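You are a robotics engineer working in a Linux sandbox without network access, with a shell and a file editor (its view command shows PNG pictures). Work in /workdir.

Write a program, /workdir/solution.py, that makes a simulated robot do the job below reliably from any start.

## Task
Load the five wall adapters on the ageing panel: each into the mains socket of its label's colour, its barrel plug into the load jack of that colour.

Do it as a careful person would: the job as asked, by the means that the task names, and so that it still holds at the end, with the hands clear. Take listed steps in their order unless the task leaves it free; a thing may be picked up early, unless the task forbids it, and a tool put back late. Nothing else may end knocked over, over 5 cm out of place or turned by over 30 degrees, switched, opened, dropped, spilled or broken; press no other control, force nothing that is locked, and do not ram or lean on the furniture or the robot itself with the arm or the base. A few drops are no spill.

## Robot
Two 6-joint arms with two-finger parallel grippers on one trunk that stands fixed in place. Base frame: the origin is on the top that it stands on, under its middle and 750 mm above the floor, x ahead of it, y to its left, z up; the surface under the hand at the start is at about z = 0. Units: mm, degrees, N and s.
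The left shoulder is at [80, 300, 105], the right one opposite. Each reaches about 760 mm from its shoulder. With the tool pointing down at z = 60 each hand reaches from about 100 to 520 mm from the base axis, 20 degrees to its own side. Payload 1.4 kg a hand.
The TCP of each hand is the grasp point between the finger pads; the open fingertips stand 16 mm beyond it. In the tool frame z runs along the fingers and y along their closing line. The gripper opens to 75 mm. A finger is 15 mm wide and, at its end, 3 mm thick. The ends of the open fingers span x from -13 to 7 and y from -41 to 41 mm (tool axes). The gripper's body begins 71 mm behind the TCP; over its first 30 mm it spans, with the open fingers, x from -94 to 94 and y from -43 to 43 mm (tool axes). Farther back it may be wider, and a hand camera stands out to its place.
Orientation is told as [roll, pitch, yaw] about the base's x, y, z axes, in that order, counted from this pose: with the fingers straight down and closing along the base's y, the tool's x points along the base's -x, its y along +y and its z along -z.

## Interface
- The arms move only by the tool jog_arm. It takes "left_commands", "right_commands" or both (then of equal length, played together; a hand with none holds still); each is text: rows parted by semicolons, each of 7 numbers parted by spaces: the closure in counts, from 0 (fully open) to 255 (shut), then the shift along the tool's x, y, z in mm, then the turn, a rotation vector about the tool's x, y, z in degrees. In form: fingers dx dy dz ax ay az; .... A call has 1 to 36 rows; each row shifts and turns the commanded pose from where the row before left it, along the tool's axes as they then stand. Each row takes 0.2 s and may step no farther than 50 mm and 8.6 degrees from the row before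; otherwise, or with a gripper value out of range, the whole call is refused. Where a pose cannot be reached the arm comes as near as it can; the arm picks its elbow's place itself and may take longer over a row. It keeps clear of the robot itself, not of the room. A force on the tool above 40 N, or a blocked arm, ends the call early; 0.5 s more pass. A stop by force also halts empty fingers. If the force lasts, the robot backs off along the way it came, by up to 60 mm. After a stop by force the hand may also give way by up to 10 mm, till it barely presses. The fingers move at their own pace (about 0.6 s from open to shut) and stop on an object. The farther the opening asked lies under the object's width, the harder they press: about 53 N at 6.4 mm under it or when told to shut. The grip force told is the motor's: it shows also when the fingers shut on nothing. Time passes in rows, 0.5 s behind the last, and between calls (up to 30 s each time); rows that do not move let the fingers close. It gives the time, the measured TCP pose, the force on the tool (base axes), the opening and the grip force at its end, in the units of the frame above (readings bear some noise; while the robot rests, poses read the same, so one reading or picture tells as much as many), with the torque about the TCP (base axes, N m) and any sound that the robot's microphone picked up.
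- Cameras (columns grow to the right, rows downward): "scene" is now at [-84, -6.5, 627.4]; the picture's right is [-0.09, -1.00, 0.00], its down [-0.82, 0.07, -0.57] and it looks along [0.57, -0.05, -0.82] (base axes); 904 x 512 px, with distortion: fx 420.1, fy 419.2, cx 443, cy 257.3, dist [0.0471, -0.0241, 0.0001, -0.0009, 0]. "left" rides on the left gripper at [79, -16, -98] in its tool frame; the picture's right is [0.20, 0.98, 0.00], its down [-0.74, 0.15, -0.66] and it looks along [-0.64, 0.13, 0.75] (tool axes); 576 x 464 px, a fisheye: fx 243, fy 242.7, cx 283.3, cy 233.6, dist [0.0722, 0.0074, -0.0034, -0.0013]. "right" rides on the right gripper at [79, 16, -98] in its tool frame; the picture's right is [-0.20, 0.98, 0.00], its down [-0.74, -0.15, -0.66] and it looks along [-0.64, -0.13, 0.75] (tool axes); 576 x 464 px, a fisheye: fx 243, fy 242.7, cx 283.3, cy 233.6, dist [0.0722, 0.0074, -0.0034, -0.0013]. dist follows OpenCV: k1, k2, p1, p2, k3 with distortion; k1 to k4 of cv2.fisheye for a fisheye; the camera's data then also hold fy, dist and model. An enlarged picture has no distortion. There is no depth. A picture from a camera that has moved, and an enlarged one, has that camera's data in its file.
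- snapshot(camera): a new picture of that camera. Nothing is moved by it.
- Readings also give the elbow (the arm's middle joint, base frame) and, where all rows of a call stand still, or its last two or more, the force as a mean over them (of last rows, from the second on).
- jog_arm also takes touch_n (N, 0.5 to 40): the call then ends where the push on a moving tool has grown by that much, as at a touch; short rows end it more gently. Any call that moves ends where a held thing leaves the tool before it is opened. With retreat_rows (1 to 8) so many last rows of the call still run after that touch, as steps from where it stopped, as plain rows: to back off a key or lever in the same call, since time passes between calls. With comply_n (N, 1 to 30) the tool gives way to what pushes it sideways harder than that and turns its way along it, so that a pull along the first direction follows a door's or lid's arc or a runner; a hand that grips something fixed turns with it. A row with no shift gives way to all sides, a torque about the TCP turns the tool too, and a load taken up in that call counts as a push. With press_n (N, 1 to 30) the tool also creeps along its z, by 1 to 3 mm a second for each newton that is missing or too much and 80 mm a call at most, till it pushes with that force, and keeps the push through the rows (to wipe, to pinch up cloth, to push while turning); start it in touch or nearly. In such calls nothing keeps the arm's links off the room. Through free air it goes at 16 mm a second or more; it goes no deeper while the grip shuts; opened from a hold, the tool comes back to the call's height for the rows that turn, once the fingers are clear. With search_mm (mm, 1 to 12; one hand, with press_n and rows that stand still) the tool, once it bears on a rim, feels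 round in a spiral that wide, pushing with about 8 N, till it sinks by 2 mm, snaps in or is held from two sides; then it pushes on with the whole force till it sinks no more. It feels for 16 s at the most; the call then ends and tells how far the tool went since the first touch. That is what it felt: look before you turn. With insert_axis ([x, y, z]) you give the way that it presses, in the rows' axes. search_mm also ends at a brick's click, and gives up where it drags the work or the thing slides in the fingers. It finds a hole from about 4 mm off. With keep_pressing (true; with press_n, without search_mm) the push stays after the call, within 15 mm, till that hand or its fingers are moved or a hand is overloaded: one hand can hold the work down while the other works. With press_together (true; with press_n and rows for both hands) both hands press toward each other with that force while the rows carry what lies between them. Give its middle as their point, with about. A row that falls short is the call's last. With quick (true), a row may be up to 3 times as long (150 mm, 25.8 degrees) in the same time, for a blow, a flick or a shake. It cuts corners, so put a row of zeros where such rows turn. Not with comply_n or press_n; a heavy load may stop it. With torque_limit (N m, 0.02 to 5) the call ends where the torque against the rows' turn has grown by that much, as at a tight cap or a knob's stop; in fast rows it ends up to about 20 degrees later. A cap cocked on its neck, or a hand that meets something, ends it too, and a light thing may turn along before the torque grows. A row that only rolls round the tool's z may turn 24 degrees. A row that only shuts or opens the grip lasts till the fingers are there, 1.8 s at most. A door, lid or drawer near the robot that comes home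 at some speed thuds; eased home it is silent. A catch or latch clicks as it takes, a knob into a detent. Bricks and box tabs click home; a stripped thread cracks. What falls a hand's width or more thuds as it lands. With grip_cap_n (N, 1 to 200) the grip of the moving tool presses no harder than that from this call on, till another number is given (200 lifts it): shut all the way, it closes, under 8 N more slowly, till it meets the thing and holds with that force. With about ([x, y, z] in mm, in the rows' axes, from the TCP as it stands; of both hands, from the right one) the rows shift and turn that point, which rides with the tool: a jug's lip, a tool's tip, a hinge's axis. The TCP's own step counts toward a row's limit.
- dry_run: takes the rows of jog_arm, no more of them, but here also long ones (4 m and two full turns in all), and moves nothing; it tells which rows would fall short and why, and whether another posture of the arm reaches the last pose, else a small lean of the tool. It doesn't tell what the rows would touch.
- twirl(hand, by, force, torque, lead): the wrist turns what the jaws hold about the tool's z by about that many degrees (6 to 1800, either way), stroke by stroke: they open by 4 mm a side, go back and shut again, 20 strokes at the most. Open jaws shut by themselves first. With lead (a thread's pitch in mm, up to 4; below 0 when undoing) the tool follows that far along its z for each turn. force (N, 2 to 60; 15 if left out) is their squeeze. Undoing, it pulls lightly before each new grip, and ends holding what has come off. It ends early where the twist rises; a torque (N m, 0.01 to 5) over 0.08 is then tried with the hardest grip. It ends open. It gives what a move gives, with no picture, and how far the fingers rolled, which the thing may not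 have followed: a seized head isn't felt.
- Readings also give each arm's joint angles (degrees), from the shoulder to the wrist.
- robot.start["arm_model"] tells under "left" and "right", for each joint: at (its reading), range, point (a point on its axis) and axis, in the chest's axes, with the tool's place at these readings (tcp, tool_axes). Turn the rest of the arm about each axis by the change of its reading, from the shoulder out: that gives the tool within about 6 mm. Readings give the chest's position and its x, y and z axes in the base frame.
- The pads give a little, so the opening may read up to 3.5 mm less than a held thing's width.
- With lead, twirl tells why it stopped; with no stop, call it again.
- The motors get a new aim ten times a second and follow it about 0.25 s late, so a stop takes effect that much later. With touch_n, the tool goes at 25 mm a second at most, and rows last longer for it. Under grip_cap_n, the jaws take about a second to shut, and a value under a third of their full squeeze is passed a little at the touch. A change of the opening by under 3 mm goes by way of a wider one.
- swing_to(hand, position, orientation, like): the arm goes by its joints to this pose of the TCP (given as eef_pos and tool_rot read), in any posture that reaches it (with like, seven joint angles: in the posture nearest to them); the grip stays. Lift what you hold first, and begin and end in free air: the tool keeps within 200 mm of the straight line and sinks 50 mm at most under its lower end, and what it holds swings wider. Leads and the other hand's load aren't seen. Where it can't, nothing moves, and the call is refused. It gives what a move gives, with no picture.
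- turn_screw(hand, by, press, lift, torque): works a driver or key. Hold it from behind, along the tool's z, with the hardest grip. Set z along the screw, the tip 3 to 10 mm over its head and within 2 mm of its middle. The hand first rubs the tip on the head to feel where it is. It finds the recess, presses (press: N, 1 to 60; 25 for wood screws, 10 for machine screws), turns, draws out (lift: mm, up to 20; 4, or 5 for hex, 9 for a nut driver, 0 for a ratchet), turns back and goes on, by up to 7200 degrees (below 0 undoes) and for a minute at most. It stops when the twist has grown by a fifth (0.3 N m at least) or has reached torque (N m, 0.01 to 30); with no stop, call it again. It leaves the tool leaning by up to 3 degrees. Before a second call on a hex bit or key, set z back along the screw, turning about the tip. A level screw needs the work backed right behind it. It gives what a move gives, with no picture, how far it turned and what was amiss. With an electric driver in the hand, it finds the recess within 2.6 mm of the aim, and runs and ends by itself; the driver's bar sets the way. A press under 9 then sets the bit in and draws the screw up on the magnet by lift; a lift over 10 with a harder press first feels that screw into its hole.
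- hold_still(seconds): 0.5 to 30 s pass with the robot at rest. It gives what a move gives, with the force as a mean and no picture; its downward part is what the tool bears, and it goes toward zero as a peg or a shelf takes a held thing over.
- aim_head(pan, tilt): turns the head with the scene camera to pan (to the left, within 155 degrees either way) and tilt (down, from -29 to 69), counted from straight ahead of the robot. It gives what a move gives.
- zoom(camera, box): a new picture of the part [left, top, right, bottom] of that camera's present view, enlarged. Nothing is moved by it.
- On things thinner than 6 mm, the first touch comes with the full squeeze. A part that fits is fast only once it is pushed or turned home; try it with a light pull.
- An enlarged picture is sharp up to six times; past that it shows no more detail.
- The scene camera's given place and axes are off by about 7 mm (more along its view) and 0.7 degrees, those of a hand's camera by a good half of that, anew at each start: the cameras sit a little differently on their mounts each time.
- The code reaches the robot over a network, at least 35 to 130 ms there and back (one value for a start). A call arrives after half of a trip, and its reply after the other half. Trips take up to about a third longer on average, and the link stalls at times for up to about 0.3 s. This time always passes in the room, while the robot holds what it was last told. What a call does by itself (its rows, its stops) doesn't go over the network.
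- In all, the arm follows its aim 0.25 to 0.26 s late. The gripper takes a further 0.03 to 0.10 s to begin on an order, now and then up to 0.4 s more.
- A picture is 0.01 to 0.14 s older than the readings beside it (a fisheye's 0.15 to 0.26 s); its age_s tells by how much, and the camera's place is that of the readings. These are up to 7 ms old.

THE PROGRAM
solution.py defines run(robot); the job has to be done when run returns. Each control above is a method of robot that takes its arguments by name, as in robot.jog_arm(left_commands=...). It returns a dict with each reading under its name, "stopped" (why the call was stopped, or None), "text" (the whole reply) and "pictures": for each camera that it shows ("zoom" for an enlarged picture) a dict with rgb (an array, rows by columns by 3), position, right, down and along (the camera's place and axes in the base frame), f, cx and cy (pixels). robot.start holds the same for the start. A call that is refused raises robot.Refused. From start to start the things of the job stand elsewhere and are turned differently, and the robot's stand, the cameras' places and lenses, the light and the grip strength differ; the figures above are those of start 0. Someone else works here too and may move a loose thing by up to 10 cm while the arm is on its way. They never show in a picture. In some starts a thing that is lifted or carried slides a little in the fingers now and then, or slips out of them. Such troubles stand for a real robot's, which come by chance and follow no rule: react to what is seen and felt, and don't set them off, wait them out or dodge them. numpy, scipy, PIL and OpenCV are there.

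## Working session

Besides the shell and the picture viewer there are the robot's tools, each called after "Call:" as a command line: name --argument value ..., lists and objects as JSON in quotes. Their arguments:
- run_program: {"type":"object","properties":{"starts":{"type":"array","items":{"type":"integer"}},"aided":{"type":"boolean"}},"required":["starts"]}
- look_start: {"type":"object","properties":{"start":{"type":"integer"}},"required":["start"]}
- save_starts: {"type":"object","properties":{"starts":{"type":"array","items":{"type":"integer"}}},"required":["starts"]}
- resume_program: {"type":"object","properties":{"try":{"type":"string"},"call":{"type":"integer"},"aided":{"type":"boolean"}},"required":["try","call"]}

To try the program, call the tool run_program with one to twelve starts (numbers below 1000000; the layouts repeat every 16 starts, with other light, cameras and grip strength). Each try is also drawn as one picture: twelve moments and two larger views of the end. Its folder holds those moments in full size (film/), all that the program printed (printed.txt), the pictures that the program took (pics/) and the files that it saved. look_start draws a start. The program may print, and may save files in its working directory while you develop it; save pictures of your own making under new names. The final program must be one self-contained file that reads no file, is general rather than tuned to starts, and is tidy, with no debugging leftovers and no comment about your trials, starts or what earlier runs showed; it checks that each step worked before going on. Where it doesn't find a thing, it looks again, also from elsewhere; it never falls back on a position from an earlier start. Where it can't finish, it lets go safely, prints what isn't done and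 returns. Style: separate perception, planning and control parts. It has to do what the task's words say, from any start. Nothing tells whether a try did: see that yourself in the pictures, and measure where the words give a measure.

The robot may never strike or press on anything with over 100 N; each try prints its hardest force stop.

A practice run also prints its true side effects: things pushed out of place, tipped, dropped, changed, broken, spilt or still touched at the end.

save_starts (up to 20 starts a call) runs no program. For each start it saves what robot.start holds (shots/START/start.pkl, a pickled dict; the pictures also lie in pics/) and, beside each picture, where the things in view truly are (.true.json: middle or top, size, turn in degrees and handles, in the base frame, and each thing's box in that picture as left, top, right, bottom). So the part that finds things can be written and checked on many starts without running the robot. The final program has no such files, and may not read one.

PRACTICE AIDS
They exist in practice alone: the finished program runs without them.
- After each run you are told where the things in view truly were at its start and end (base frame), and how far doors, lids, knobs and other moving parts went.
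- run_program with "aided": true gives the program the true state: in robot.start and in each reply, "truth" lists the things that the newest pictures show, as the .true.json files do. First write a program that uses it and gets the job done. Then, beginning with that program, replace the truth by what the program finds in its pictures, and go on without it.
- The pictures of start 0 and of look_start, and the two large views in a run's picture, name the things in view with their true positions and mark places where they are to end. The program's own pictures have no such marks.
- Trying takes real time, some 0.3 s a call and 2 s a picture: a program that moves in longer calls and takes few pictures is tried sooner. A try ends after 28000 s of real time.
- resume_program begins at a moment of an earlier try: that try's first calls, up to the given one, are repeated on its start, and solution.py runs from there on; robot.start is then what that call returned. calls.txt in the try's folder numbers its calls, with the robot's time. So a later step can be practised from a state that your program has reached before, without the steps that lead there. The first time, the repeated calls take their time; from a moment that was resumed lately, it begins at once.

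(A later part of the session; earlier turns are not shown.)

```bash
cd /workdir; cat work/src/e_plan.py work/src/f_control.py
```

```text
# ==================================================================================================
# Planning: room for the hand
# ==================================================================================================

FINGERS_DOWN = np.diag([-1.0, 1.0, -1.0, 1.0])  # the tool's axes at roll, pitch and yaw 0
LOOKOUT = 75.0                                  # how far above a grip the hand first looks at a part
PANEL_BOXES = [(pose_at([45, 0, PANEL_HEIGHT / 2]), [45, PANEL_HALF_LENGTH, PANEL_HEIGHT / 2]),
               (pose_at([60, 0, PANEL_HEIGHT + 10]), [25, PANEL_HALF_LENGTH, 10])]


class Obstacles:
    """The panel and some parts, as boxes."""

    def __init__(self, poses):
        boxes = list(PANEL_BOXES)
        for part, pose in poses.items():
            kind = part.kind
            for start, end, *halves in ((kind.rear, kind.face, kind.half_width, kind.half_height),
                                        (kind.face, kind.tip, 0.65 * kind.half_width, 3),
                                        (kind.tail - 15, kind.rear, 3.5, 3.5)):
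                boxes.append((pose @ pose_at((start + end) / 2 * X), [(end - start) / 2, *halves]))
        self.to_box = inv(np.array([pose for pose, _ in boxes]))
        self.halves = np.array([halves for _, halves in boxes])

    def clearance(self, points):
        local = points @ self.to_box[:, :3, :3].transpose(0, 2, 1) + self.to_box[:, None, :3, 3]
        return (abs(local) - self.halves[:, None]).max(-1).min()


@functools.cache
def hand_points(opening):
    """Points on the fingers, the gripper's body and the camera, in tool axes."""
    points = [lattice([-45, 0, 45], np.linspace(-45, 45, 5), [-71]),
              lattice([70, 94], np.linspace(-38, 38, 5), [-80, -110])]
    for z in np.arange(15.5, -60, -5):
        front, back, thickness = (np.interp(z, [-60, -22, -12, 15.5], course) for course in
                                  ([-38, -30, -23, -4], [22, 10, 7, 7], [18, 9, 6.5, 2.5]))
        sides = np.outer([1, -1], [opening / 2, opening / 2 + thickness]).ravel()
        points.append(lattice(np.linspace(front, back, 5), sides, [z]))
    return np.vstack(points)


def raised(points, heights):
    return np.vstack([points + height * Z for height in heights])


@dataclass
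class Grip:
    hand: np.ndarray  # the hand's pose in the part's frame
    opening: float    # before the fingers shut and after they let go
    cost: float

    def room(self, pose, obstacles):
        """How near the open hand comes to anything while it descends on a part at this pose."""
        points = carry_points(pose @ self.hand, hand_points(self.opening))
        return obstacles.clearance(raised(points, (0, 8, 18, 30, 45)))


def make_grip(kind, tilt, slide=0, gap=8, turn=0):
    middle = pose_at((kind.pinch[0] + 5 + slide) * X, yaw=turn)
    hand = middle @ pose_at([-5, 0, kind.pinch[2]], pitch=-tilt) @ FINGERS_DOWN @ pose_at(-FINGER_CORNER)
    cost = abs(tilt - kind.tilt) / 10 + abs(slide) / 10 + (8 - gap) / 3 + turn / 90
    return Grip(hand, 2 * (kind.half_width + gap), cost)


def grips_with_room(kind, pose, obstacles):
    """The grips for which a part at this pose leaves room, the best first."""
    slides = (0, -12, 10) if kind is ADAPTER else (0, -3)
    rated = []
    for choice in lattice(kind.tilt + np.array([5, 0, -5, -10, -20, -30, -40]), slides, (8, 4), (0, 180)):
        grip = make_grip(kind, *choice)
        room = grip.room(pose, obstacles)
        if room > 1.5:
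            rated.append((grip.cost + 4 * ramp(room, 8, 0), grip))
    return [grip for _, grip in sorted(rated, key=lambda pair: pair[0])]


def level(pose):
    return pose_at(pose[:3, 3], yaw=angles_of(pose)[2])


def route(kind, start, end, others):
    """The poses through which a part is carried: out from under things, up, across and down."""
    obstacles = Obstacles(others)
    shape = lattice(np.linspace(kind.tail, kind.tip, 14), np.linspace(-1, 1, 7) * kind.half_width, [kind.half_height])
    column = raised(carry_points(start, shape), np.arange(8, 50, 6))
    back = next((b for b in range(0, 100, 10) if obstacles.clearance(column - b * X) > 3), 0)
    low, high = sorted((start[1, 3], end[1, 3]))
    tops = [pose[2, 3] + part.kind.half_height for part, pose in others.items() if low - 30 < pose[1, 3] < high + 30]
    height = max(max(tops, default=0) + kind.half_height + 12, end[2, 3] + 5, 35)
    above_start, above_end = (shifted(level(pose), [min(0, -kind.tip - 12 - pose[0, 3]), 0, height - pose[2, 3]])
                              for pose in (shifted(start, -back * X), end))
    return [shifted(start, [-back, 0, 2]), shifted(start, [-back, 0, 20]), above_start, above_end, end]


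# ==================================================================================================
# Planning: what is moved next, where to, and by which arm
# ==================================================================================================

LEAD_SPAN = 190.0  # how far a lead's two ends can be set apart without pulling at each other


@dataclass
class Move:
    part: Part
    arm: "Worker"
    grip: Grip
    goal: np.ndarray
    into_socket: bool


def without(poses, part):
    return {other: pose for other, pose in poses.items() if other != part}


def lane(colour):
    """The y round which a loaded field's lead hangs."""
    return np.mean([Part(colour, kind).seat[1, 3] for kind in (ADAPTER, PLUG)])


def overhang(colour, pose):
    """How far a part at this pose lies under what hangs from that field, from 0 to 1."""
    return ramp(abs(pose[1, 3] - lane(colour)), 85, 35) * ramp(pose[0, 3], -240, -60)


def loading_order(loose):
    """The loose parts in the order in which loaded fields are least in the way of the parts to come."""
    def hindrance(first, later):
        return sum(overhang(first, pose) + 0.3 * ((pose[1, 3] > lane(first)) != (lane(later) > lane(first)))
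                   for part, pose in loose.items() if part.colour == later)

    waiting = [colour for colour in COLOURS if Part(colour, ADAPTER) in loose]
    order = min(itertools.permutations(waiting),
                key=lambda colours: sum(itertools.starmap(hindrance, itertools.combinations(colours, 2))))
    begun = [colour for colour in COLOURS if colour not in waiting]
    parts = [Part(colour, kind) for colour in (*begun, *order) for kind in (ADAPTER, PLUG)]
    return [part for part in parts if part in loose]


def first_workable(part, poses, goals, arms, into_socket):
    """The move to the first of these goals for which there is a grip and an arm, or None."""
    start, others = level(poses[part]), without(poses, part)
    obstacles = Obstacles(others)

    def leeway(arm, hand):
        return min(arm.chain.leeway(hand), arm.chain.leeway(shifted(hand, 50 * Z)))

    holds = [(grip, arm, spare) for grip in grips_with_room(part.kind, start, obstacles) for arm in arms
             if (spare := leeway(arm, start @ grip.hand)) > 5]
    asked = {}
    for goal in goals:
        rated = [(rank / 8 + 3 * ramp(min(spare, at_goal), 40, 0), rank, grip, arm)
                 for rank, (grip, arm, spare) in enumerate(holds)
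                 if asked.get(rank, True) and grip.room(goal, obstacles) > 2 and (at_goal := leeway(arm, goal @ grip.hand)) > 5]
        for _, rank, grip, arm in sorted(rated):
            hand = start @ grip.hand
            descent = [shifted(hand, LOOKOUT * Z), hand, shifted(hand, -8 * X)]
            if rank not in asked:
                asked[rank] = arm.can_follow(descent)
            if asked[rank] and arm.can_follow([pose @ grip.hand for pose in route(part.kind, start, goal, others)]):
                return Move(part, arm, grip, goal, into_socket)
    return None


def resting_places(part, poses, loaded):
    """Free places on the bench from which the part can well be loaded, the best first."""
    start, others = poses[part], without({**poses, **{other: other.seat for other in loaded}}, part)
    obstacles = [Obstacles(others), Obstacles(without(poses, part))]
    grip = make_grip(part.kind, part.kind.tilt)
    partner = poses.get(part.partner, start)
    rated = []
    for x, y, yaw in lattice(np.arange(-90, -211, -30), np.arange(-340, 341, 20), (0, 35, -35, 80, -80)):
        place = pose_at([x, y, part.kind.half_height], yaw=yaw)
        change = twist_between(start, place)
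        if norm(place[:2, 3] - partner[:2, 3]) > LEAD_SPAN or norm(change) < 25:
            continue
        outline = carry_points(place, lattice(np.linspace(part.kind.tail - 20, part.kind.tip, 16),
                                              np.linspace(-1, 1, 5) * part.kind.half_width, [-2]))
        room = min(min(grip.room(place, each), each.clearance(outline)) for each in obstacles)
        if room > 5:
            covered = sum(overhang(colour, place) for colour in {other.colour for other in loaded} - {part.colour})
            way = norm(change[:3]) / 200 + abs(y - part.seat[1, 3]) / 300
            rated.append((2 * covered + way + abs(yaw) / 60 + ramp(room, 15, 5), place))
    return [place for _, place in sorted(rated, key=lambda pair: pair[0])]


def plan(poses, seated, arms):
    """The next move, or None if no part can be moved."""
    loose = {part: pose for part, pose in poses.items() if part not in seated}
    for part in loading_order(loose):
        loaded = seated | {part, part.partner}
        afterwards = {**poses, **{other: other.seat for other in loaded}}
        for other in without(loose, part):
            if not grips_with_room(other.kind, loose[other], Obstacles(without(afterwards, other))):
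                if move := first_workable(other, poses, resting_places(other, poses, loaded)[:40], arms, False):
                    return move
        move = (first_workable(part, poses, [part.seat], arms, True)
                or first_workable(part, poses, resting_places(part, poses, seated)[:40], arms, False))
        if move:
            return move
    return None


# ==================================================================================================
# Control: an arm's kinematics, and their calibration from what its camera sees
# ==================================================================================================

JOINTS = [0, 1, 3, 4, 5, 6]  # the readings' third joint doesn't exist


class Chain:
    """An arm's joints. flaws holds a small twist for each joint's mounting, and one for the tool."""

    def __init__(self, model, chest):
        self.at = np.array(model["at"])[JOINTS]
        self.limits = np.array(model["range"])[JOINTS]
        self.axes = np.array(model["axis"])[JOINTS]
        self.links = np.diff(np.vstack([np.array(model["point"])[JOINTS], model["tcp"]]), axis=0, prepend=0)
        self.tool = np.eye(4)
        self.tool[:3, :3] = Rotation.from_matrix(np.transpose(model["tool_axes"])).as_matrix()
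        self.chest = chest
        self.set_flaws(np.zeros((7, 6)))

    def set_flaws(self, flaws):
        self.flaws = flaws
        self.mountings = [shifted(from_twist(flaw), link) for flaw, link in zip(flaws, self.links)]

    def frames(self, joints):
        """The frame at each joint, before it turns, and that at the TCP."""
        frames = [self.chest @ self.mountings[0]]
        for axis, angle, mounting in zip(self.axes, joints - self.at, self.mountings[1:]):
            frames.append(frames[-1] @ from_twist(np.concatenate([np.zeros(3), angle * axis])) @ mounting)
        return np.array(frames)

    def hand(self, joints):
        return self.frames(joints)[-1] @ self.tool

    def jacobian(self, joints):
        """The hand's twist, in its own axes, for one degree of each joint."""
        frames = self.frames(joints)
        hand = frames[-1] @ self.tool
        axes = (frames[:-1, :3, :3] @ self.axes[..., None])[..., 0]
        shifts = np.radians(np.cross(axes, hand[:3, 3] - frames[:-1, :3, 3]))
        return np.hstack([shifts @ hand[:3, :3], axes @ hand[:3, :3]]).T

    def solve(self, hand, joints):
        """The joint angles, near the given ones, that bring the hand as near to this pose as can be."""
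        for _ in range(25):
            miss = twist_between(self.hand(joints), hand)
            if norm(miss) < 0.01:
                break
            slopes = self.jacobian(joints)
            step = np.linalg.solve(slopes.T @ slopes + 1e-4 * np.eye(6), slopes.T @ miss)
            joints = joints + step * min(1.0, 20 / abs(step).max())
        return joints

    def leeway(self, hand):
        """By how many degrees the joints stay clear of their ends at this pose; below 0 out of reach."""
        joints = self.solve(hand, self.at)
        if norm(twist_between(self.hand(joints), hand)) > 1:
            return -90.0
        stretched_elbow = 25
        return min((joints - self.limits[:, 0]).min(), (self.limits[:, 1] - joints).min(),
                   joints[2] - stretched_elbow)

    def calibrate(self, sightings):
        """Finds the flaws that best explain pairs of joint readings and seen hand poses."""
        spread = np.tile([0.5, 0.5, 0.5, 0.3, 0.3, 0.3], (7, 1))
        spread[:6, 3:] += 2.5 * abs(self.axes)
        spread[0, :3], spread[6, 3:] = (12, 12, 3), 1.0
        noise = np.array([0.8, 0.8, 0.8, 0.25, 0.25, 0.25])
        for _ in range(2):
            rows, misses = [np.diag(1 / spread.ravel())], [-(self.flaws / spread).ravel()]
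            for joints, seen in sightings:
                frames = self.frames(joints)
                hand = frames[-1] @ self.tool
                local = inv(hand) @ frames
                axes = local[:, :3, :3].transpose(0, 2, 1)
                levers = np.radians(np.cross(local[:, None, :3, 3], axes))
                slopes = np.block([[axes, np.zeros_like(axes)], [levers, axes]])
                rows.append((slopes.reshape(-1, 6) / noise).T)
                misses.append(twist_between(hand, seen) / noise)
            step = np.linalg.lstsq(np.vstack(rows), np.concatenate(misses), rcond=None)[0]
            self.set_flaws(self.flaws + step.reshape(7, 6))


# ==================================================================================================
# Control: moving an arm and looking with its camera
# ==================================================================================================

FULL_OPENING = 75.0
MOST_ROWS = 36
JOINT_STIFFNESS = np.radians([75e3, 75e3, 75e3, 9.5e3, 9.5e3, 9.5e3])  # N mm a degree
WIGGLE = np.array([0.9, 1.6, 1.9, 1.9, 1.8, 1.6])  # degrees that break each joint's friction


class Setback(Exception):
    """A step didn't work; the job takes stock and tries again."""


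class Arm:
    def __init__(self, robot, side, bench_from_base):
        self.robot, self.side = robot, side
        self.outward = 1 if side == "left" else -1
        chest = pose_at(robot.start["chest position"])
        self.nominal = Chain(robot.start["arm_model"][side], chest)
        self.chain = Chain(robot.start["arm_model"][side], bench_from_base @ chest)
        self.read(robot.start)
        self.command = self.reading  # what the motors aim at
        self.adrift = True           # whether that is only roughly known
        self.sag = np.zeros(6)       # how far the joints come to rest from their aim
        self.opening = FULL_OPENING
        self.balance = white_balance(robot.start["pictures"][side]["rgb"])
        self.view = Picture(robot.start["pictures"][side], self.balance)
        self.mount = inv(self.reading) @ self.view.pose
        self.sightings = []          # joint readings with the camera's seen pose
        self.leftover = np.zeros(6)  # what the calibration doesn't explain of the last sighting

    def read(self, reply):
        def value(name):
            return reply[f"{self.side}_{name}"]

        self.reading = pose_at(value("eef_pos"), *value("tool_rot")) @ FINGERS_DOWN
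        self.joints = self.nominal.solve(self.reading, np.array(value("joint angles"))[JOINTS])
        self.width = value("width")
        self.heard_snap = "snap" in reply["text"]

    def correction(self, joints):
        """The last sighting's leftover, fading with the distance from where it was made."""
        if not self.sightings:
            return np.eye(4)
        return from_twist(self.leftover * np.exp(-(norm(joints - self.sightings[-1][0]) / 40) ** 2))

    @property
    def hand(self):
        return self.chain.hand(self.joints) @ self.correction(self.joints)

    def joints_for(self, hand, near):
        joints = self.chain.solve(hand, near)
        return self.chain.solve(hand @ inv(self.correction(joints)), joints)

    def rows(self, path):
        """The rows of jog_arm that lead the arm through these joint angles, and the command after each."""
        poses = [self.command]
        for joints in path:
            start, end = poses[-1], self.nominal.hand(joints - self.sag)
            twist = twist_between(start, end)
            count = int(max(norm(twist[:3]) / 45, norm(twist[3:]) / 8)) + 1
            poses += [blend(start, end, k / count) for k in range(1, count + 1)]
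        return [self.row(*step) for step in zip(poses, poses[1:])], poses[1:]

    def row(self, start, end):
        closure = round(255 * (1 - self.opening / FULL_OPENING))
        return f"{closure} " + " ".join(f"{v:.4f}" for v in twist_between(start, end))

    def play(self, path):
        rows, poses = self.rows(path)
        for first in range(0, len(rows), MOST_ROWS):
            batch = rows[first:first + MOST_ROWS]
            reply = self.robot.jog_arm(**{f"{self.side}_commands": ";".join(batch)})
            self.read(reply)
            self.command = poses[first + len(batch) - 1]
            if reply["stopped"] or "out of reach" in reply["text"]:
                self.command, self.adrift = self.reading, True
                raise Setback(f"the {self.side} arm was held up: {reply['stopped'] or 'out of reach'}")

    def anchor(self):
        """Makes the motors' aim known again, by setting it outright; the hand must be in free air."""
        if self.adrift:
            aim = self.nominal.hand(self.joints - self.sag)
            self.read(self.robot.swing_to(hand=self.side, position=aim[:3, 3].tolist(),
                                          orientation=angles_of(aim @ FINGERS_DOWN).tolist(),
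                                          like=np.insert(self.joints, 2, 0).tolist()))
            self.command, self.adrift = aim, False
            trace("anchor", twist_between(aim, self.reading))

    def path_through(self, hands, pace):
        """Joint angles along straight lines through the hand poses, one for each pace mm."""
        path, start = [self.joints], self.hand
        for end in hands:
            twist = twist_between(start, end)
            count = int(max(norm(twist[:3]), 4 * norm(twist[3:])) / pace) + 1
            for k in range(1, count + 1):
                path.append(self.joints_for(blend(start, end, k / count), path[-1]))
            start = end
        return path[1:]

    def can_follow(self, hands):
        """Whether the arm gets through these hand poses without meeting the robot itself."""
        poses = [self.command] + [self.nominal.hand(joints) for joints in self.path_through(hands, 150)]
        rows = [self.row(*step) for step in zip(poses, poses[1:])]
        return "fall short" not in self.robot.dry_run(**{f"{self.side}_commands": ";".join(rows)})["text"]

    def move(self, *hands, pace=25):
        path = self.path_through(hands, pace)
        self.play(path + path[-1:])

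    def wiggle(self, joints):
        """A turn of all joints at once that leaves the TCP where it is."""
        shifts = self.nominal.jacobian(joints)[:3]
        still = np.eye(6) - np.linalg.pinv(shifts) @ shifts
        choices = (lattice([1], *[[1, -1]] * 5) * WIGGLE) @ still
        return choices[(abs(choices) / WIGGLE).min(1).argmax()]

    def strain(self, joints, force):
        """How far the soft joints must be aimed past these angles for the hand to push with this force."""
        local = force @ self.chain.hand(joints)[:3, :3]
        return np.degrees(local @ self.chain.jacobian(joints)[:3]) / JOINT_STIFFNESS

    def aim(self):
        """The joint angles at which the present command would leave a free arm."""
        return self.nominal.solve(self.command, self.joints) + self.sag

    def settle(self, hand, force=None, size=1.0):
        """Goes a short way and comes to rest exactly: a dying wiggle frees the joints of their friction.

        With a force, the hand is expected to meet something there and to push on it that hard.
        """
        start, end = self.aim(), self.joints_for(hand, self.joints)
        wiggle = size * self.wiggle(end)
        if force is not None:
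            end = end + self.strain(end, force)
        self.play([start + (end - start) * ramp(k, 0, 3.6) + wiggle * (-1) ** k * ramp(k, 12, 1)
                   for k in range(1, 14)])
        if force is None:
            self.sag += 0.6 * np.clip(self.joints - end, -1, 1)
            trace("sag", self.sag)

    def thrust(self, hand, force):
        """Pushes toward this pose with a force that swells and fades."""
        start, end = self.aim(), self.joints_for(hand, self.joints)
        strain = self.strain(end, force)
        self.play([start + (end - start) * ramp(k, -1, 2) + share * strain
                   for k, share in enumerate((0.15, 0.35, 0.55, 0.8, 1, 1, 0.5, 0, 0))])

    def set_opening(self, opening):
        self.opening = opening
        self.play([self.aim()] * 3)

    def snapshot(self):
        return Picture(self.robot.snapshot(camera=self.side)["pictures"][self.side], self.balance)

    def look(self):
        """Takes a picture and learns from the panel in it where the hand truly is; tells if it could."""
        self.view = self.snapshot()
        guess = self.hand @ self.mount
        if len(self.sightings) > 3:
            camera = locate_camera([self.view], guess, (3, 1), (6, 3, 1.5, 1))
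        else:
            camera = search_hand_camera(self.view, guess)
        self.view.pose = guess if camera is None else camera
        if camera is not None:
            trace("look", self.side, twist_between(self.hand, camera @ inv(self.mount)))
            self.sightings = [old for old in self.sightings if norm(old[0] - self.joints) > 6]
            self.sightings.append((self.joints, camera))
            self.learn()
        return camera is not None

    def learn(self):
        hands = [(joints, camera @ inv(self.mount)) for joints, camera in self.sightings]
        self.chain.calibrate(hands)
        self.leftover = twist_between(self.chain.hand(hands[-1][0]), hands[-1][1])

    def close_up(self, points):
        """An enlarged picture of these points from where the arm last looked."""
        box = self.view.box_around(points, 90)
        if box is None:
            raise Setback(f"the {self.side} camera doesn't show what it should")
        reply = self.robot.zoom(camera=self.side, box=box)
        trace("@", "zoom", self.view.pose, self.balance)
        return Picture(reply["pictures"]["zoom"], self.balance).seen_from(self.view.pose)
```

```bash
cd /workdir; cat work/src/g_skills.py work/src/h_job.py; cat work/dev_solution.py work/proxy.py work/lib.py work/build.py work/ed.py
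```

```text
# ==================================================================================================
# Control: picking up, plugging in and putting down
# ==================================================================================================

STANDOFF = 4.0  # from the contacts to the panel while they are lined up
AIMS = [(0, 0), (0, 0), (0, 3), (0, -3), (2.5, 0), (-2.5, 0)]  # tried in turn, as y and z from the socket
SLIDES = lattice((0, -6, 6), [0], (0, -2.5, 2.5, -5), [0], (0, -12, 12), [0])


class Worker(Arm):
    """An arm with the skills of the job."""

    held = None  # the pose of the part that it holds, in tool axes

    def pose_for(self, x, y, z, tilt, yaw=0):
        """A hand pose, with y and yaw counted toward this arm's own side."""
        return pose_at([x, self.outward * y, z], 0, -tilt, self.outward * yaw) @ FINGERS_DOWN

    def park(self):
        """Rises, and goes to where it is clear of the work and out of the scene camera's way."""
        rest = self.chain.chest @ self.pose_for(320, 320, 80, 15)
        if norm(twist_between(self.hand, rest)) > 25:
            self.move(shifted(self.hand, max(0, 105 - self.hand[2, 3]) * Z), rest, pace=35)
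        self.anchor()

    def calibrate(self):
        """Looks at the panel from several sides, to learn the arm's flaws and where its fingers are."""
        self.look()
        self.anchor()
        views = [self.view]
        for vantage in ((-70, 200, 125, 35, 0), (-130, 200, 140, 15, -25), (-130, 60, 130, 35, 15),
                        (-70, 0, 125, 30, -10), (-80, 120, 115, 25, -35), (-110, 140, 150, 20, 10),
                        (-60, 260, 120, 25, -15), (-150, 20, 110, 25, -20)):
            with contextlib.suppress(Setback):
                self.move(self.pose_for(*vantage))
                self.look()
                views.append(self.view)
            if len(self.sightings) >= 6 and (mount := locate_fingers(views, self.mount, self.width)) is not None:
                self.mount = mount
                self.learn()
                return
        raise Setback(f"the {self.side} camera doesn't make out the panel and its own fingers")

    def measure(self, part, guess, spread, picture=None, **options):
        picture = picture or self.close_up(body_corners(part.kind, guess, 8))
        fit = fit_part(picture, part, guess, spread, **options)
        trace("@", "measure", part.colour, part.kind.name, guess, fit.pose, spread, options)
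        trace("measure", round(fit.share, 2), fit.pose[:3, 3], angles_of(fit.pose), twist_between(guess, fit.pose))
        return fit

    def find(self, part, near, others):
        """The exact pose of a part that should lie near this one, seen from above."""
        self.look()
        middle = near[:2, 3]
        picture = self.close_up(lattice(*np.column_stack([middle - 55, middle + 55]), [0, 26]))
        rough = detect_parts([self.view, picture], [part], others, middle - 90, middle + 90).get(part, near)
        fit = self.measure(part, rough, (4, 4, 1, 3, 3, 8), trials=lattice([0], [0], [0], [0], [0], (0, -14, 14)))
        change = twist_between(near, fit.pose)
        if fit.share < 0.5:
            raise Setback(f"the {part} isn't where it was seen")
        return fit.pose

    def pick_up(self, part, pose, grip, others):
        self.opening = grip.opening
        self.move(shifted(level(pose) @ grip.hand, LOOKOUT * Z))
        pose = self.find(part, pose, others)
        hover = part.kind.half_height - part.kind.pinch[2] + 10
        self.move(shifted(level(pose) @ grip.hand, LOOKOUT * Z), shifted(level(pose) @ grip.hand, (hover + 4) * Z))
        for height, tolerance in ((hover, (4, 2.5, 4)), (0, (2.5, 2.5, 0.25 * part.kind.half_height))):
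            for _ in range(4):
                self.settle(shifted(level(pose) @ grip.hand, height * Z))
                self.look()
                fit = self.measure(part, pose, (1, 2, 1, 2, 2, 3))
                if fit.share < 0.4:
                    raise Setback(f"the {part} has moved")
                pose = fit.pose
                miss = twist_between(shifted(level(pose), height * Z), self.hand @ inv(grip.hand))
                trace("miss", miss)
                if np.all(abs(miss[:3]) < tolerance):
                    break
            else:
                raise Setback(f"the fingers don't get round the {part}")
        self.set_opening(0)
        trace("width", self.width)
        if not -3 < self.width - 2 * part.kind.half_width < 1:
            raise Setback(f"the fingers didn't shut cleanly on the {part}")
        offset = twist_between(self.hand @ inv(grip.hand), pose) * [1, 0, 1, 0, 1, 0]  # the pads centre it
        self.held = inv(grip.hand) @ from_twist(offset)
        self.track(part)

    def track(self, part, may_slide=True):
        """Looks at the held part and gives its pose."""
        if self.width < 2 * part.kind.half_width - 4:
            raise Setback(f"the {part} has slipped out of the fingers")
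        self.look()
        guess = self.hand @ self.held
        picture = self.close_up(body_corners(part.kind, guess, 8))
        spread = (1, 1, 1, 1, 2, 1) if part.kind is ADAPTER else (0.3, 0.1, 0.5, 0.1, 0.2, 0.1)
        fit = self.measure(part, guess, spread, picture, held=True)
        if may_slide and fit.share < 0.75:
            slid = self.measure(part, guess, (2, 0.1, 2, 0.1, 6, 0.1), picture, trials=SLIDES, held=True)
            fit = slid if slid.share > fit.share + 0.25 else fit
            if fit.share < 0.3:
                raise Setback(f"the {part} has turned in the fingers")
        self.held = inv(self.hand) @ fit.pose
        return fit.pose

    def carry(self, part, end, others):
        self.move(*[pose @ inv(self.held) for pose in route(part.kind, self.hand @ self.held, end, others)], pace=14)

    def line_up(self, part, goal):
        tip = pose_at(part.kind.tip * X)
        for _ in range(4):
            self.settle(goal @ inv(self.held))
            miss = twist_between(goal @ tip, self.track(part) @ tip)
            trace("tip", miss)
            if norm(miss[1:3]) < 1.3:
                return

    def press_home(self, part, aim):
        """Feeds the contacts in and pushes till they snap home; tells whether they did."""
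        depth = part.kind.tip - part.kind.face
        self.settle(shifted(part.seat, [6 - depth, *aim]) @ inv(self.held), force=3 * X)
        gap = part.seat[0, 3] - self.track(part, may_slide=False)[0, 3]
        trace("GAP", round(gap, 2))
        for force in part.kind.pushes:
            if gap > depth - 1:
                return False
            with contextlib.suppress(Setback):  # an arm that pushes this hard may count as blocked
                self.thrust(shifted(self.hand, gap * X), force * X)
            snapped = self.heard_snap
            gap = part.seat[0, 3] - self.track(part, may_slide=False)[0, 3]
            trace("GAP", round(gap, 2), force, snapped, twist_between(part.seat, self.hand @ self.held))
            if gap < (3 if snapped else 0.7):
                return True
        return False

    def plug_in(self, part, others):
        start = shifted(part.seat, -(part.kind.tip - part.kind.face + STANDOFF) * X)
        self.carry(part, shifted(start, -8 * X), others)
        self.track(part)
        for aim in AIMS:
            self.line_up(part, shifted(start, [0, *aim]))
            if self.press_home(part, aim):
                return
            self.back_off(part)
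        raise Setback(f"the {part} doesn't go into its socket")

    def back_off(self, part):
        """Draws the held part straight back till its contacts are clear of the panel."""
        depth = (self.hand @ self.held)[0, 3] + part.kind.tip
        if depth > 3:
            self.thrust(shifted(self.hand, -depth * X), -part.kind.pushes[0] / 4 * X)
        if depth > -STANDOFF:
            self.move(shifted(self.hand, -2 * STANDOFF * X))

    def put_down(self, part, place, others):
        self.carry(part, shifted(place, 8 * Z), others)
        with contextlib.suppress(Setback):
            self.track(part)
        self.settle(place @ inv(self.held), force=-1.0 * Z)

    def let_go(self, opening):
        self.set_opening(opening)
        self.held = None
        self.move(shifted(self.hand, [-3, 0, 25]), shifted(self.hand, [-10, 0, 50]), pace=12)

    def gap_of(self, part):
        """How far a part that is in view stands out of its socket, or None if it isn't there."""
        fit = self.measure(part, part.seat, (3, 0.5, 0.2, 3, 0.5, 0.5), trials=np.outer([0, -4, -8], np.eye(6)[0]))
        return part.seat[0, 3] - fit.pose[0, 3] if fit.share > 0.45 else None


# ==================================================================================================
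# The job
# ==================================================================================================

MOST_MOVES = 16


class Job:
    def __init__(self, robot):
        self.robot = robot
        self.scene = SceneCamera(robot)
        self.arms = []
        self.seated = set()

    def get_ready(self):
        if not any(self.scene.aim(pan, tilt) for pan, tilt in ((0, 56), (12, 48), (-12, 62))):
            raise Setback("the panel isn't to be seen")
        self.arms = [Worker(self.robot, side, self.scene.bench_from_base) for side in ("left", "right")]
        for arm in self.arms:
            arm.calibrate()
            arm.park()

    def take_stock(self):
        """The poses of all parts that can be found."""
        poses = {part: part.seat for part in self.seated}
        poses.update(self.scene.survey([part for part in PARTS if part not in poses], poses))
        return poses

    def carry_out(self, move, poses):
        part, arm, others = move.part, move.arm, without(poses, move.part)
        trace("MOVE", str(part), arm.side, move.into_socket, poses[part][:2, 3], angles_of(poses[part])[2].round(), "->", move.goal[:2, 3], angles_of(move.goal)[2].round(), "grip", move.grip.hand[:3, 3], angles_of(move.grip.hand @ FINGERS_DOWN), move.grip.opening)
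        try:
            arm.pick_up(part, poses[part], move.grip, others)
            if move.into_socket:
                arm.plug_in(part, others)
                self.seated.add(part)
            else:
                arm.put_down(part, move.goal, others)
        except Setback as setback:
            print(f"Setback: {setback}")
            if arm.held is not None and arm.width > 3:
                with contextlib.suppress(Setback):
                    arm.back_off(part)
                    arm.put_down(part, poses[part], others)
        arm.let_go(move.grip.opening)
        if part in self.seated:
            arm.look()
            trace("SEEN GAP", arm.gap_of(part))
        arm.park()

    def work(self):
        self.get_ready()
        for _ in range(MOST_MOVES):
            poses = self.take_stock()
            move = plan(poses, self.seated, self.arms)
            if move is None:
                return
            self.carry_out(move, poses)


def run(robot):
    job = Job(robot)
    job.work()
    print("Not done:", [str(part) for part in PARTS if part not in job.seated])
import sys; sys.path.insert(0,'/workdir/work')
import proxy,prog,shutil
def run(robot):
    shutil.copy('/workdir/work/prog.py','prog_used.py')
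    proxy.wrap(robot,prog.run)
import pickle,time,traceback,builtins,copy,re
class Proxy:
    def __init__(s,robot):
        s._r=robot; s.start=robot.start; s.Refused=robot.Refused; s.log=[('start',{},s._slim(robot.start))]; s.truth={}; s.last=robot.start
    def _slim(s,r):
        r=dict(r); r['pictures']={c:{k:v for k,v in p.items() if k!='rgb'} for c,p in r['pictures'].items()}; return r
    def __getattr__(s,n):
        f=getattr(s._r,n)
        def g(**kw):
            try: r=f(**kw)
            except Exception as e:
                s.log.append((n,kw,{'refused':str(e),'pictures':{}})); s.trace('REFUSED',n,e); raise
            s.log.append((n,kw,s._slim(r)))
            if 'time' in r:
                s.last=r
                odd=[l for l in r['text'].split('\n') if not l.startswith(('time','left_','right_','left joints','right joints','chest','head','stops so far'))]
                if odd: s.trace('TEXT',odd)
            if r['pictures']:
                for t in r.get('truth') or []: s.truth[t['name']]=t
            return r
        return g
    def save(s): pickle.dump(s.log,open('log.pkl','wb'))
def wrap(robot,fn):
    import prog
    p=Proxy(robot); t=time.time(); f=open('trace.txt','w')
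    def trace(*a):
        if isinstance(a[0],str) and a[0]=='@': p.log[-1][2].setdefault('kept',[]).append(copy.deepcopy(a[1:])); return
        builtins.print(re.sub(r'\[ ','[',re.sub(' +',' ',' '.join(map(str,(f'[{len(p.log)-1}]',)+a)))),file=f,flush=True)
    def pr(*a): trace('PRINT',*a); builtins.print(*a)
    prog.trace=p.trace=trace; prog.print=pr
    try: fn(p)
    except Exception: pr(traceback.format_exc())
    finally: p.save(); print(f'real {time.time()-t:.0f}s cpu {time.process_time():.0f}s calls {len(p.log)}')
import pickle,json,glob,cv2,numpy as np
from PIL import Image
def load(run):
    return pickle.load(open(f'/workdir/runs/{run}/log.pkl','rb'))
def pfile(run,n,log=None):
    log=log or load(run)
    fs=sorted(glob.glob(f'/workdir/runs/{run}/pics/*.png'),key=lambda f:int(f.split('/')[-1].split('_')[0]))
    ns=[i for i,l in enumerate(log) if i and l[2]['pictures']]
    return fs[len(fs)-len(ns)+ns.index(n)]
def data(run,n,log=None):
    log=log or load(run); (c,p),=[(c,p) for c,p in log[n][2]['pictures'].items()][:1]
    d=dict(p); d['rgb']=np.array(Image.open(pfile(run,n,log)).convert('RGB')); return d
def data0(run,c,log=None):
    log=log or load(run); d=dict(log[0][2]['pictures'][c]); d['rgb']=np.array(Image.open(f'/workdir/runs/{run}/pics/000_{c}.png').convert('RGB')); return d
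def tname(part): return part.colour+('-label wall adapter' if part.kind.name=='adapter' else '-ring barrel plug')
def bgr(rgb,g=1): return np.ascontiguousarray(np.clip(rgb[...,::-1]*g,0,255).astype(np.uint8))
class Replay:
    class Refused(Exception): pass
    def __init__(s,run):
        s.run=run; s.L=load(run); s.n=0; s.start=dict(s.L[0][2],pictures={c:data0(run,c,s.L) for c in s.L[0][2]['pictures']}); s.truth={}; s.last=s.start
    def trace(s,*a): pass
    def __getattr__(s,name):
        def g(**kw):
            s.n+=1; l=s.L[s.n]; assert l[0]==name,(s.n,l[0],name); r=dict(l[2])
            if r['pictures']:
                r['pictures']={list(r['pictures'])[0]:data(s.run,s.n,s.L)}
                for t in r.get('truth') or []: s.truth[t['name']]=t
            if 'time' in r: s.last=r
            return r
        return g
import glob,re,sys
src=''.join(open(f).read() for f in sorted(glob.glob('/workdir/work/src/*.py')))
dev=src+'''

TRACE=[True]
def trace(*a):
    if TRACE[0]: print('  ',*a)
np.set_printoptions(precision=2,suppress=True,linewidth=200)
'''
open('/workdir/work/prog.py','w').write(dev)
final=''.join(l for l in src.splitlines(True) if not l.strip().startswith('trace('))
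open('/workdir/work/final.py','w').write(final.rstrip()+'\n')
import glob
def F(f): return glob.glob(f'/workdir/work/src/{f}*')[0]
def sub(f,a,b):
    f=F(f); s=open(f).read(); assert s.count(a)==1,(f,a,s.count(a)); open(f,'w').write(s.replace(a,b))
def between(f,a,b,new):
    f=F(f); s=open(f).read(); i=s.index(a); j=s.index(b,i) if b else len(s); open(f,'w').write(s[:i]+new+s[j:])
```

```bash
cd /workdir; ls runs; ls runs/011_start1 runs/011_start1/film; cat work/show.py work/tops.py work/t_plan.py
```

```text
002_start0
003_start0
004_start0
005_start1
006_start0
007_start0
008_start0
008_start11
008_start15
008_start5
009_start0
010_start0
011_start0
011_start1
runs/011_start1:
calls.txt
film
film.png
log.pkl
pics
printed.txt
prog_used.py
solution.py
trace.txt

runs/011_start1/film:
00_0s.png
01_38s.png
02_65s.png
03_104s.png
04_151s.png
05_194s.png
06_271s.png
07_340s.png
08_475s.png
09_655s.png
10_729s.png
11_838s.png
import sys,os; from lib import *; import mont
if os.path.exists('a.png'): os.remove('a.png')
run=sys.argv[1]; log=load(run); cols=int(sys.argv[2]); h=int(sys.argv[3]); ns=[]
have=[n for n in range(1,len(log)) if log[n][2]['pictures']]
for a in sys.argv[4:]:
    if '-' in a: x,y=map(int,a.split('-')); ns+=[n for n in have if x<=n<=y]
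    else: ns.append(max(n for n in have if n<=int(a)))
def rd(n):
    i=cv2.imread(pfile(run,n,log)); return (255*(i/255)**.7).astype(np.uint8)
mont.mont([rd(n) for n in ns],'/workdir/work/a.png',cols,h or None,[str(n) for n in ns])
# top views of every survey of a run
import sys,os; from lib import *; import mont; from prog import *
if os.path.exists('b.png'): os.remove('b.png')
def tops(run,sel=None,k=.8):
    log=load(run); ims=[];lab=[]
    for n,l in enumerate(log):
        for kept in l[2].get('kept',[]):
            if kept[0]=='survey':
                lab.append((n,kept))
    if sel: lab=[lab[i] for i in sel]
    for n,kept in lab:
        ps=[Picture(data(run,i,log),kept[2]).seen_from(kept[1]) for i in(n-2,n,n-1)]
        v=TopView(ps,(-300,-420),(50,420),20); im=bgr(255*(np.maximum(v.rgb,0)/255)**.7).transpose(1,0,2)[::-1,::-1]
        ims.append(cv2.resize(np.ascontiguousarray(im),None,fx=k,fy=k,interpolation=cv2.INTER_AREA))
    return ims,[f'{run} {n}' for n,_ in lab]
if __name__=='__main__':
    ims,lab=tops(sys.argv[1],[int(a) for a in sys.argv[2:]],.72); mont.mont(ims,'b.png',3,None,lab)
from prog import *; from lib import *; import time,prog
TRACE[0]=False
for s in range(16):
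    st=pickle.load(open(f'../shots/{s}/start.pkl','rb')); d=st['pictures']['scene']
    tr={x['name']:x for x in json.load(open(f'../shots/{s}/pics/000_scene.true.json'))['things']}
    p=Picture(d,white_balance(d['rgb'])); cam=search_scene_camera(p); B=p.pose@inv(cam); B=pose_at([427,B[1,3],0])
    class R:
        start=st
        def dry_run(**k): return {'text':''}
    arms=[Worker(R,side,inv(B)) for side in('left','right')]
    poses={q:inv(B)@pose_at(tr[tname(q)]['centre'],yaw=tr[tname(q)]['yaw']+90)@pose_at(-3.5*X) for q in PARTS}
    seated=set(); out=[]; t=time.time()
    while (m:=plan(poses,seated,arms)) and len(out)<16:
        a=angles_of(m.grip.hand@FINGERS_DOWN)
        out.append(f"{m.part.colour[0].upper() if m.part.kind is ADAPTER else m.part.colour[0]}{m.arm.side[0]}"+('' if m.into_socket else f'>{m.goal[:2,3]}')+(f'({a[1]:.0f},{m.grip.opening:.0f},{m.grip.cost:.1f})' if m.grip.cost else ''))
        poses[m.part]=m.goal
        if m.into_socket: seated.add(m.part)
    print(s,round(B[1,3]),*out,f'{time.time()-t:.0f}s',flush=True)
```

View /workdir/start0/pics/000_scene.png

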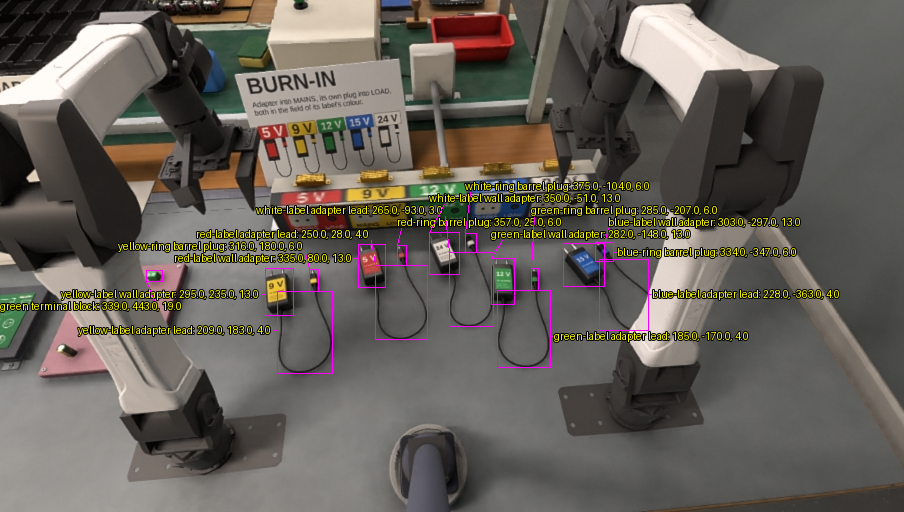

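```bash
cd /workdir/work; python3 build.py; python3 tops.py 011_start1; grep 'MOVE\|PRINT' ../runs/011_start1/trace.txt
```

```text
[36] MOVE red adapter left True [-130.3 162.8] 14.0 -> [-32. 250.] 0.0 grip [-6.66 0. 10.79] [0. -25. 0.] 52.0
[82] MOVE red barrel plug left True [-106.84 111.02] -26.0 -> [-17.3 198. ] 0.0 grip [-6.12 0. 12.47] [0. -30. 0.] 27.0
[127] MOVE white adapter right True [-108. 35.] 8.0 -> [-32. -206.] 0.0 grip [-6.66 0. 10.79] [0. -25. 0.] 52.0
[169] MOVE white barrel plug right True [-83.84 -43.48] 28.0 -> [-17.3 -258. ] 0.0 grip [-6.12 0. 12.47] [0. -30. 0.] 27.0
[211] MOVE yellow adapter left True [-123.5 279.7] -38.0 -> [-32. 136.] 0.0 grip [-5.19 0. 10.79] [0. -20. 0.] 52.0
[342] PRINT Setback: the yellow adapter doesn't go into its socket
[355] MOVE yellow adapter left True [-130.3 268. ] -38.0 -> [-32. 136.] 0.0 grip [-5.19 0. 10.79] [0. -20. 0.] 52.0
[372] PRINT Setback: the fingers don't get round the yellow adapter
[380] MOVE yellow adapter left True [-130.3 268. ] -38.0 -> [-32. 136.] 0.0 grip [-5.19 0. 10.79] [0. -20. 0.] 52.0
[425] MOVE yellow barrel plug right True [-132.52 208.14] 66.0 -> [-17.3 84. ] 0.0 grip [-7.57 0. 12.23] [0. -35. 0.] 27.0
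[442] PRINT Setback: the fingers don't get round the yellow barrel plug
[450] MOVE yellow barrel plug right True [-132.52 208.14] 66.0 -> [-17.3 84. ] 0.0 grip [-7.57 0. 12.23] [0. -35. 0.] 27.0
[495] MOVE green adapter left True [-107.8 -105. ] -6.0 -> [-32. 22.] 0.0 grip [-8.12 0. 10.67] [0. -30. 0.] 52.0
[543] MOVE green barrel plug left True [-99.14 -159.52] -40.0 -> [-17.3 -30. ] 0.0 grip [-6.12 0. 12.47] [0. -30. 0.] 27.0
[594] MOVE blue adapter right True [-99.5 -264. ] 30.0 -> [-32. -92.] 0.0 grip [-6.66 0. 10.79] [0. -25. 0.] 52.0
[716] MOVE blue barrel plug right True [-58.96 -293.48] -56.0 -> [-17.3 -144. ] 0.0 grip [-9.12 0. 12.47] [0. -30. 0.] 19.0
[759] PRINT Not done: []
```

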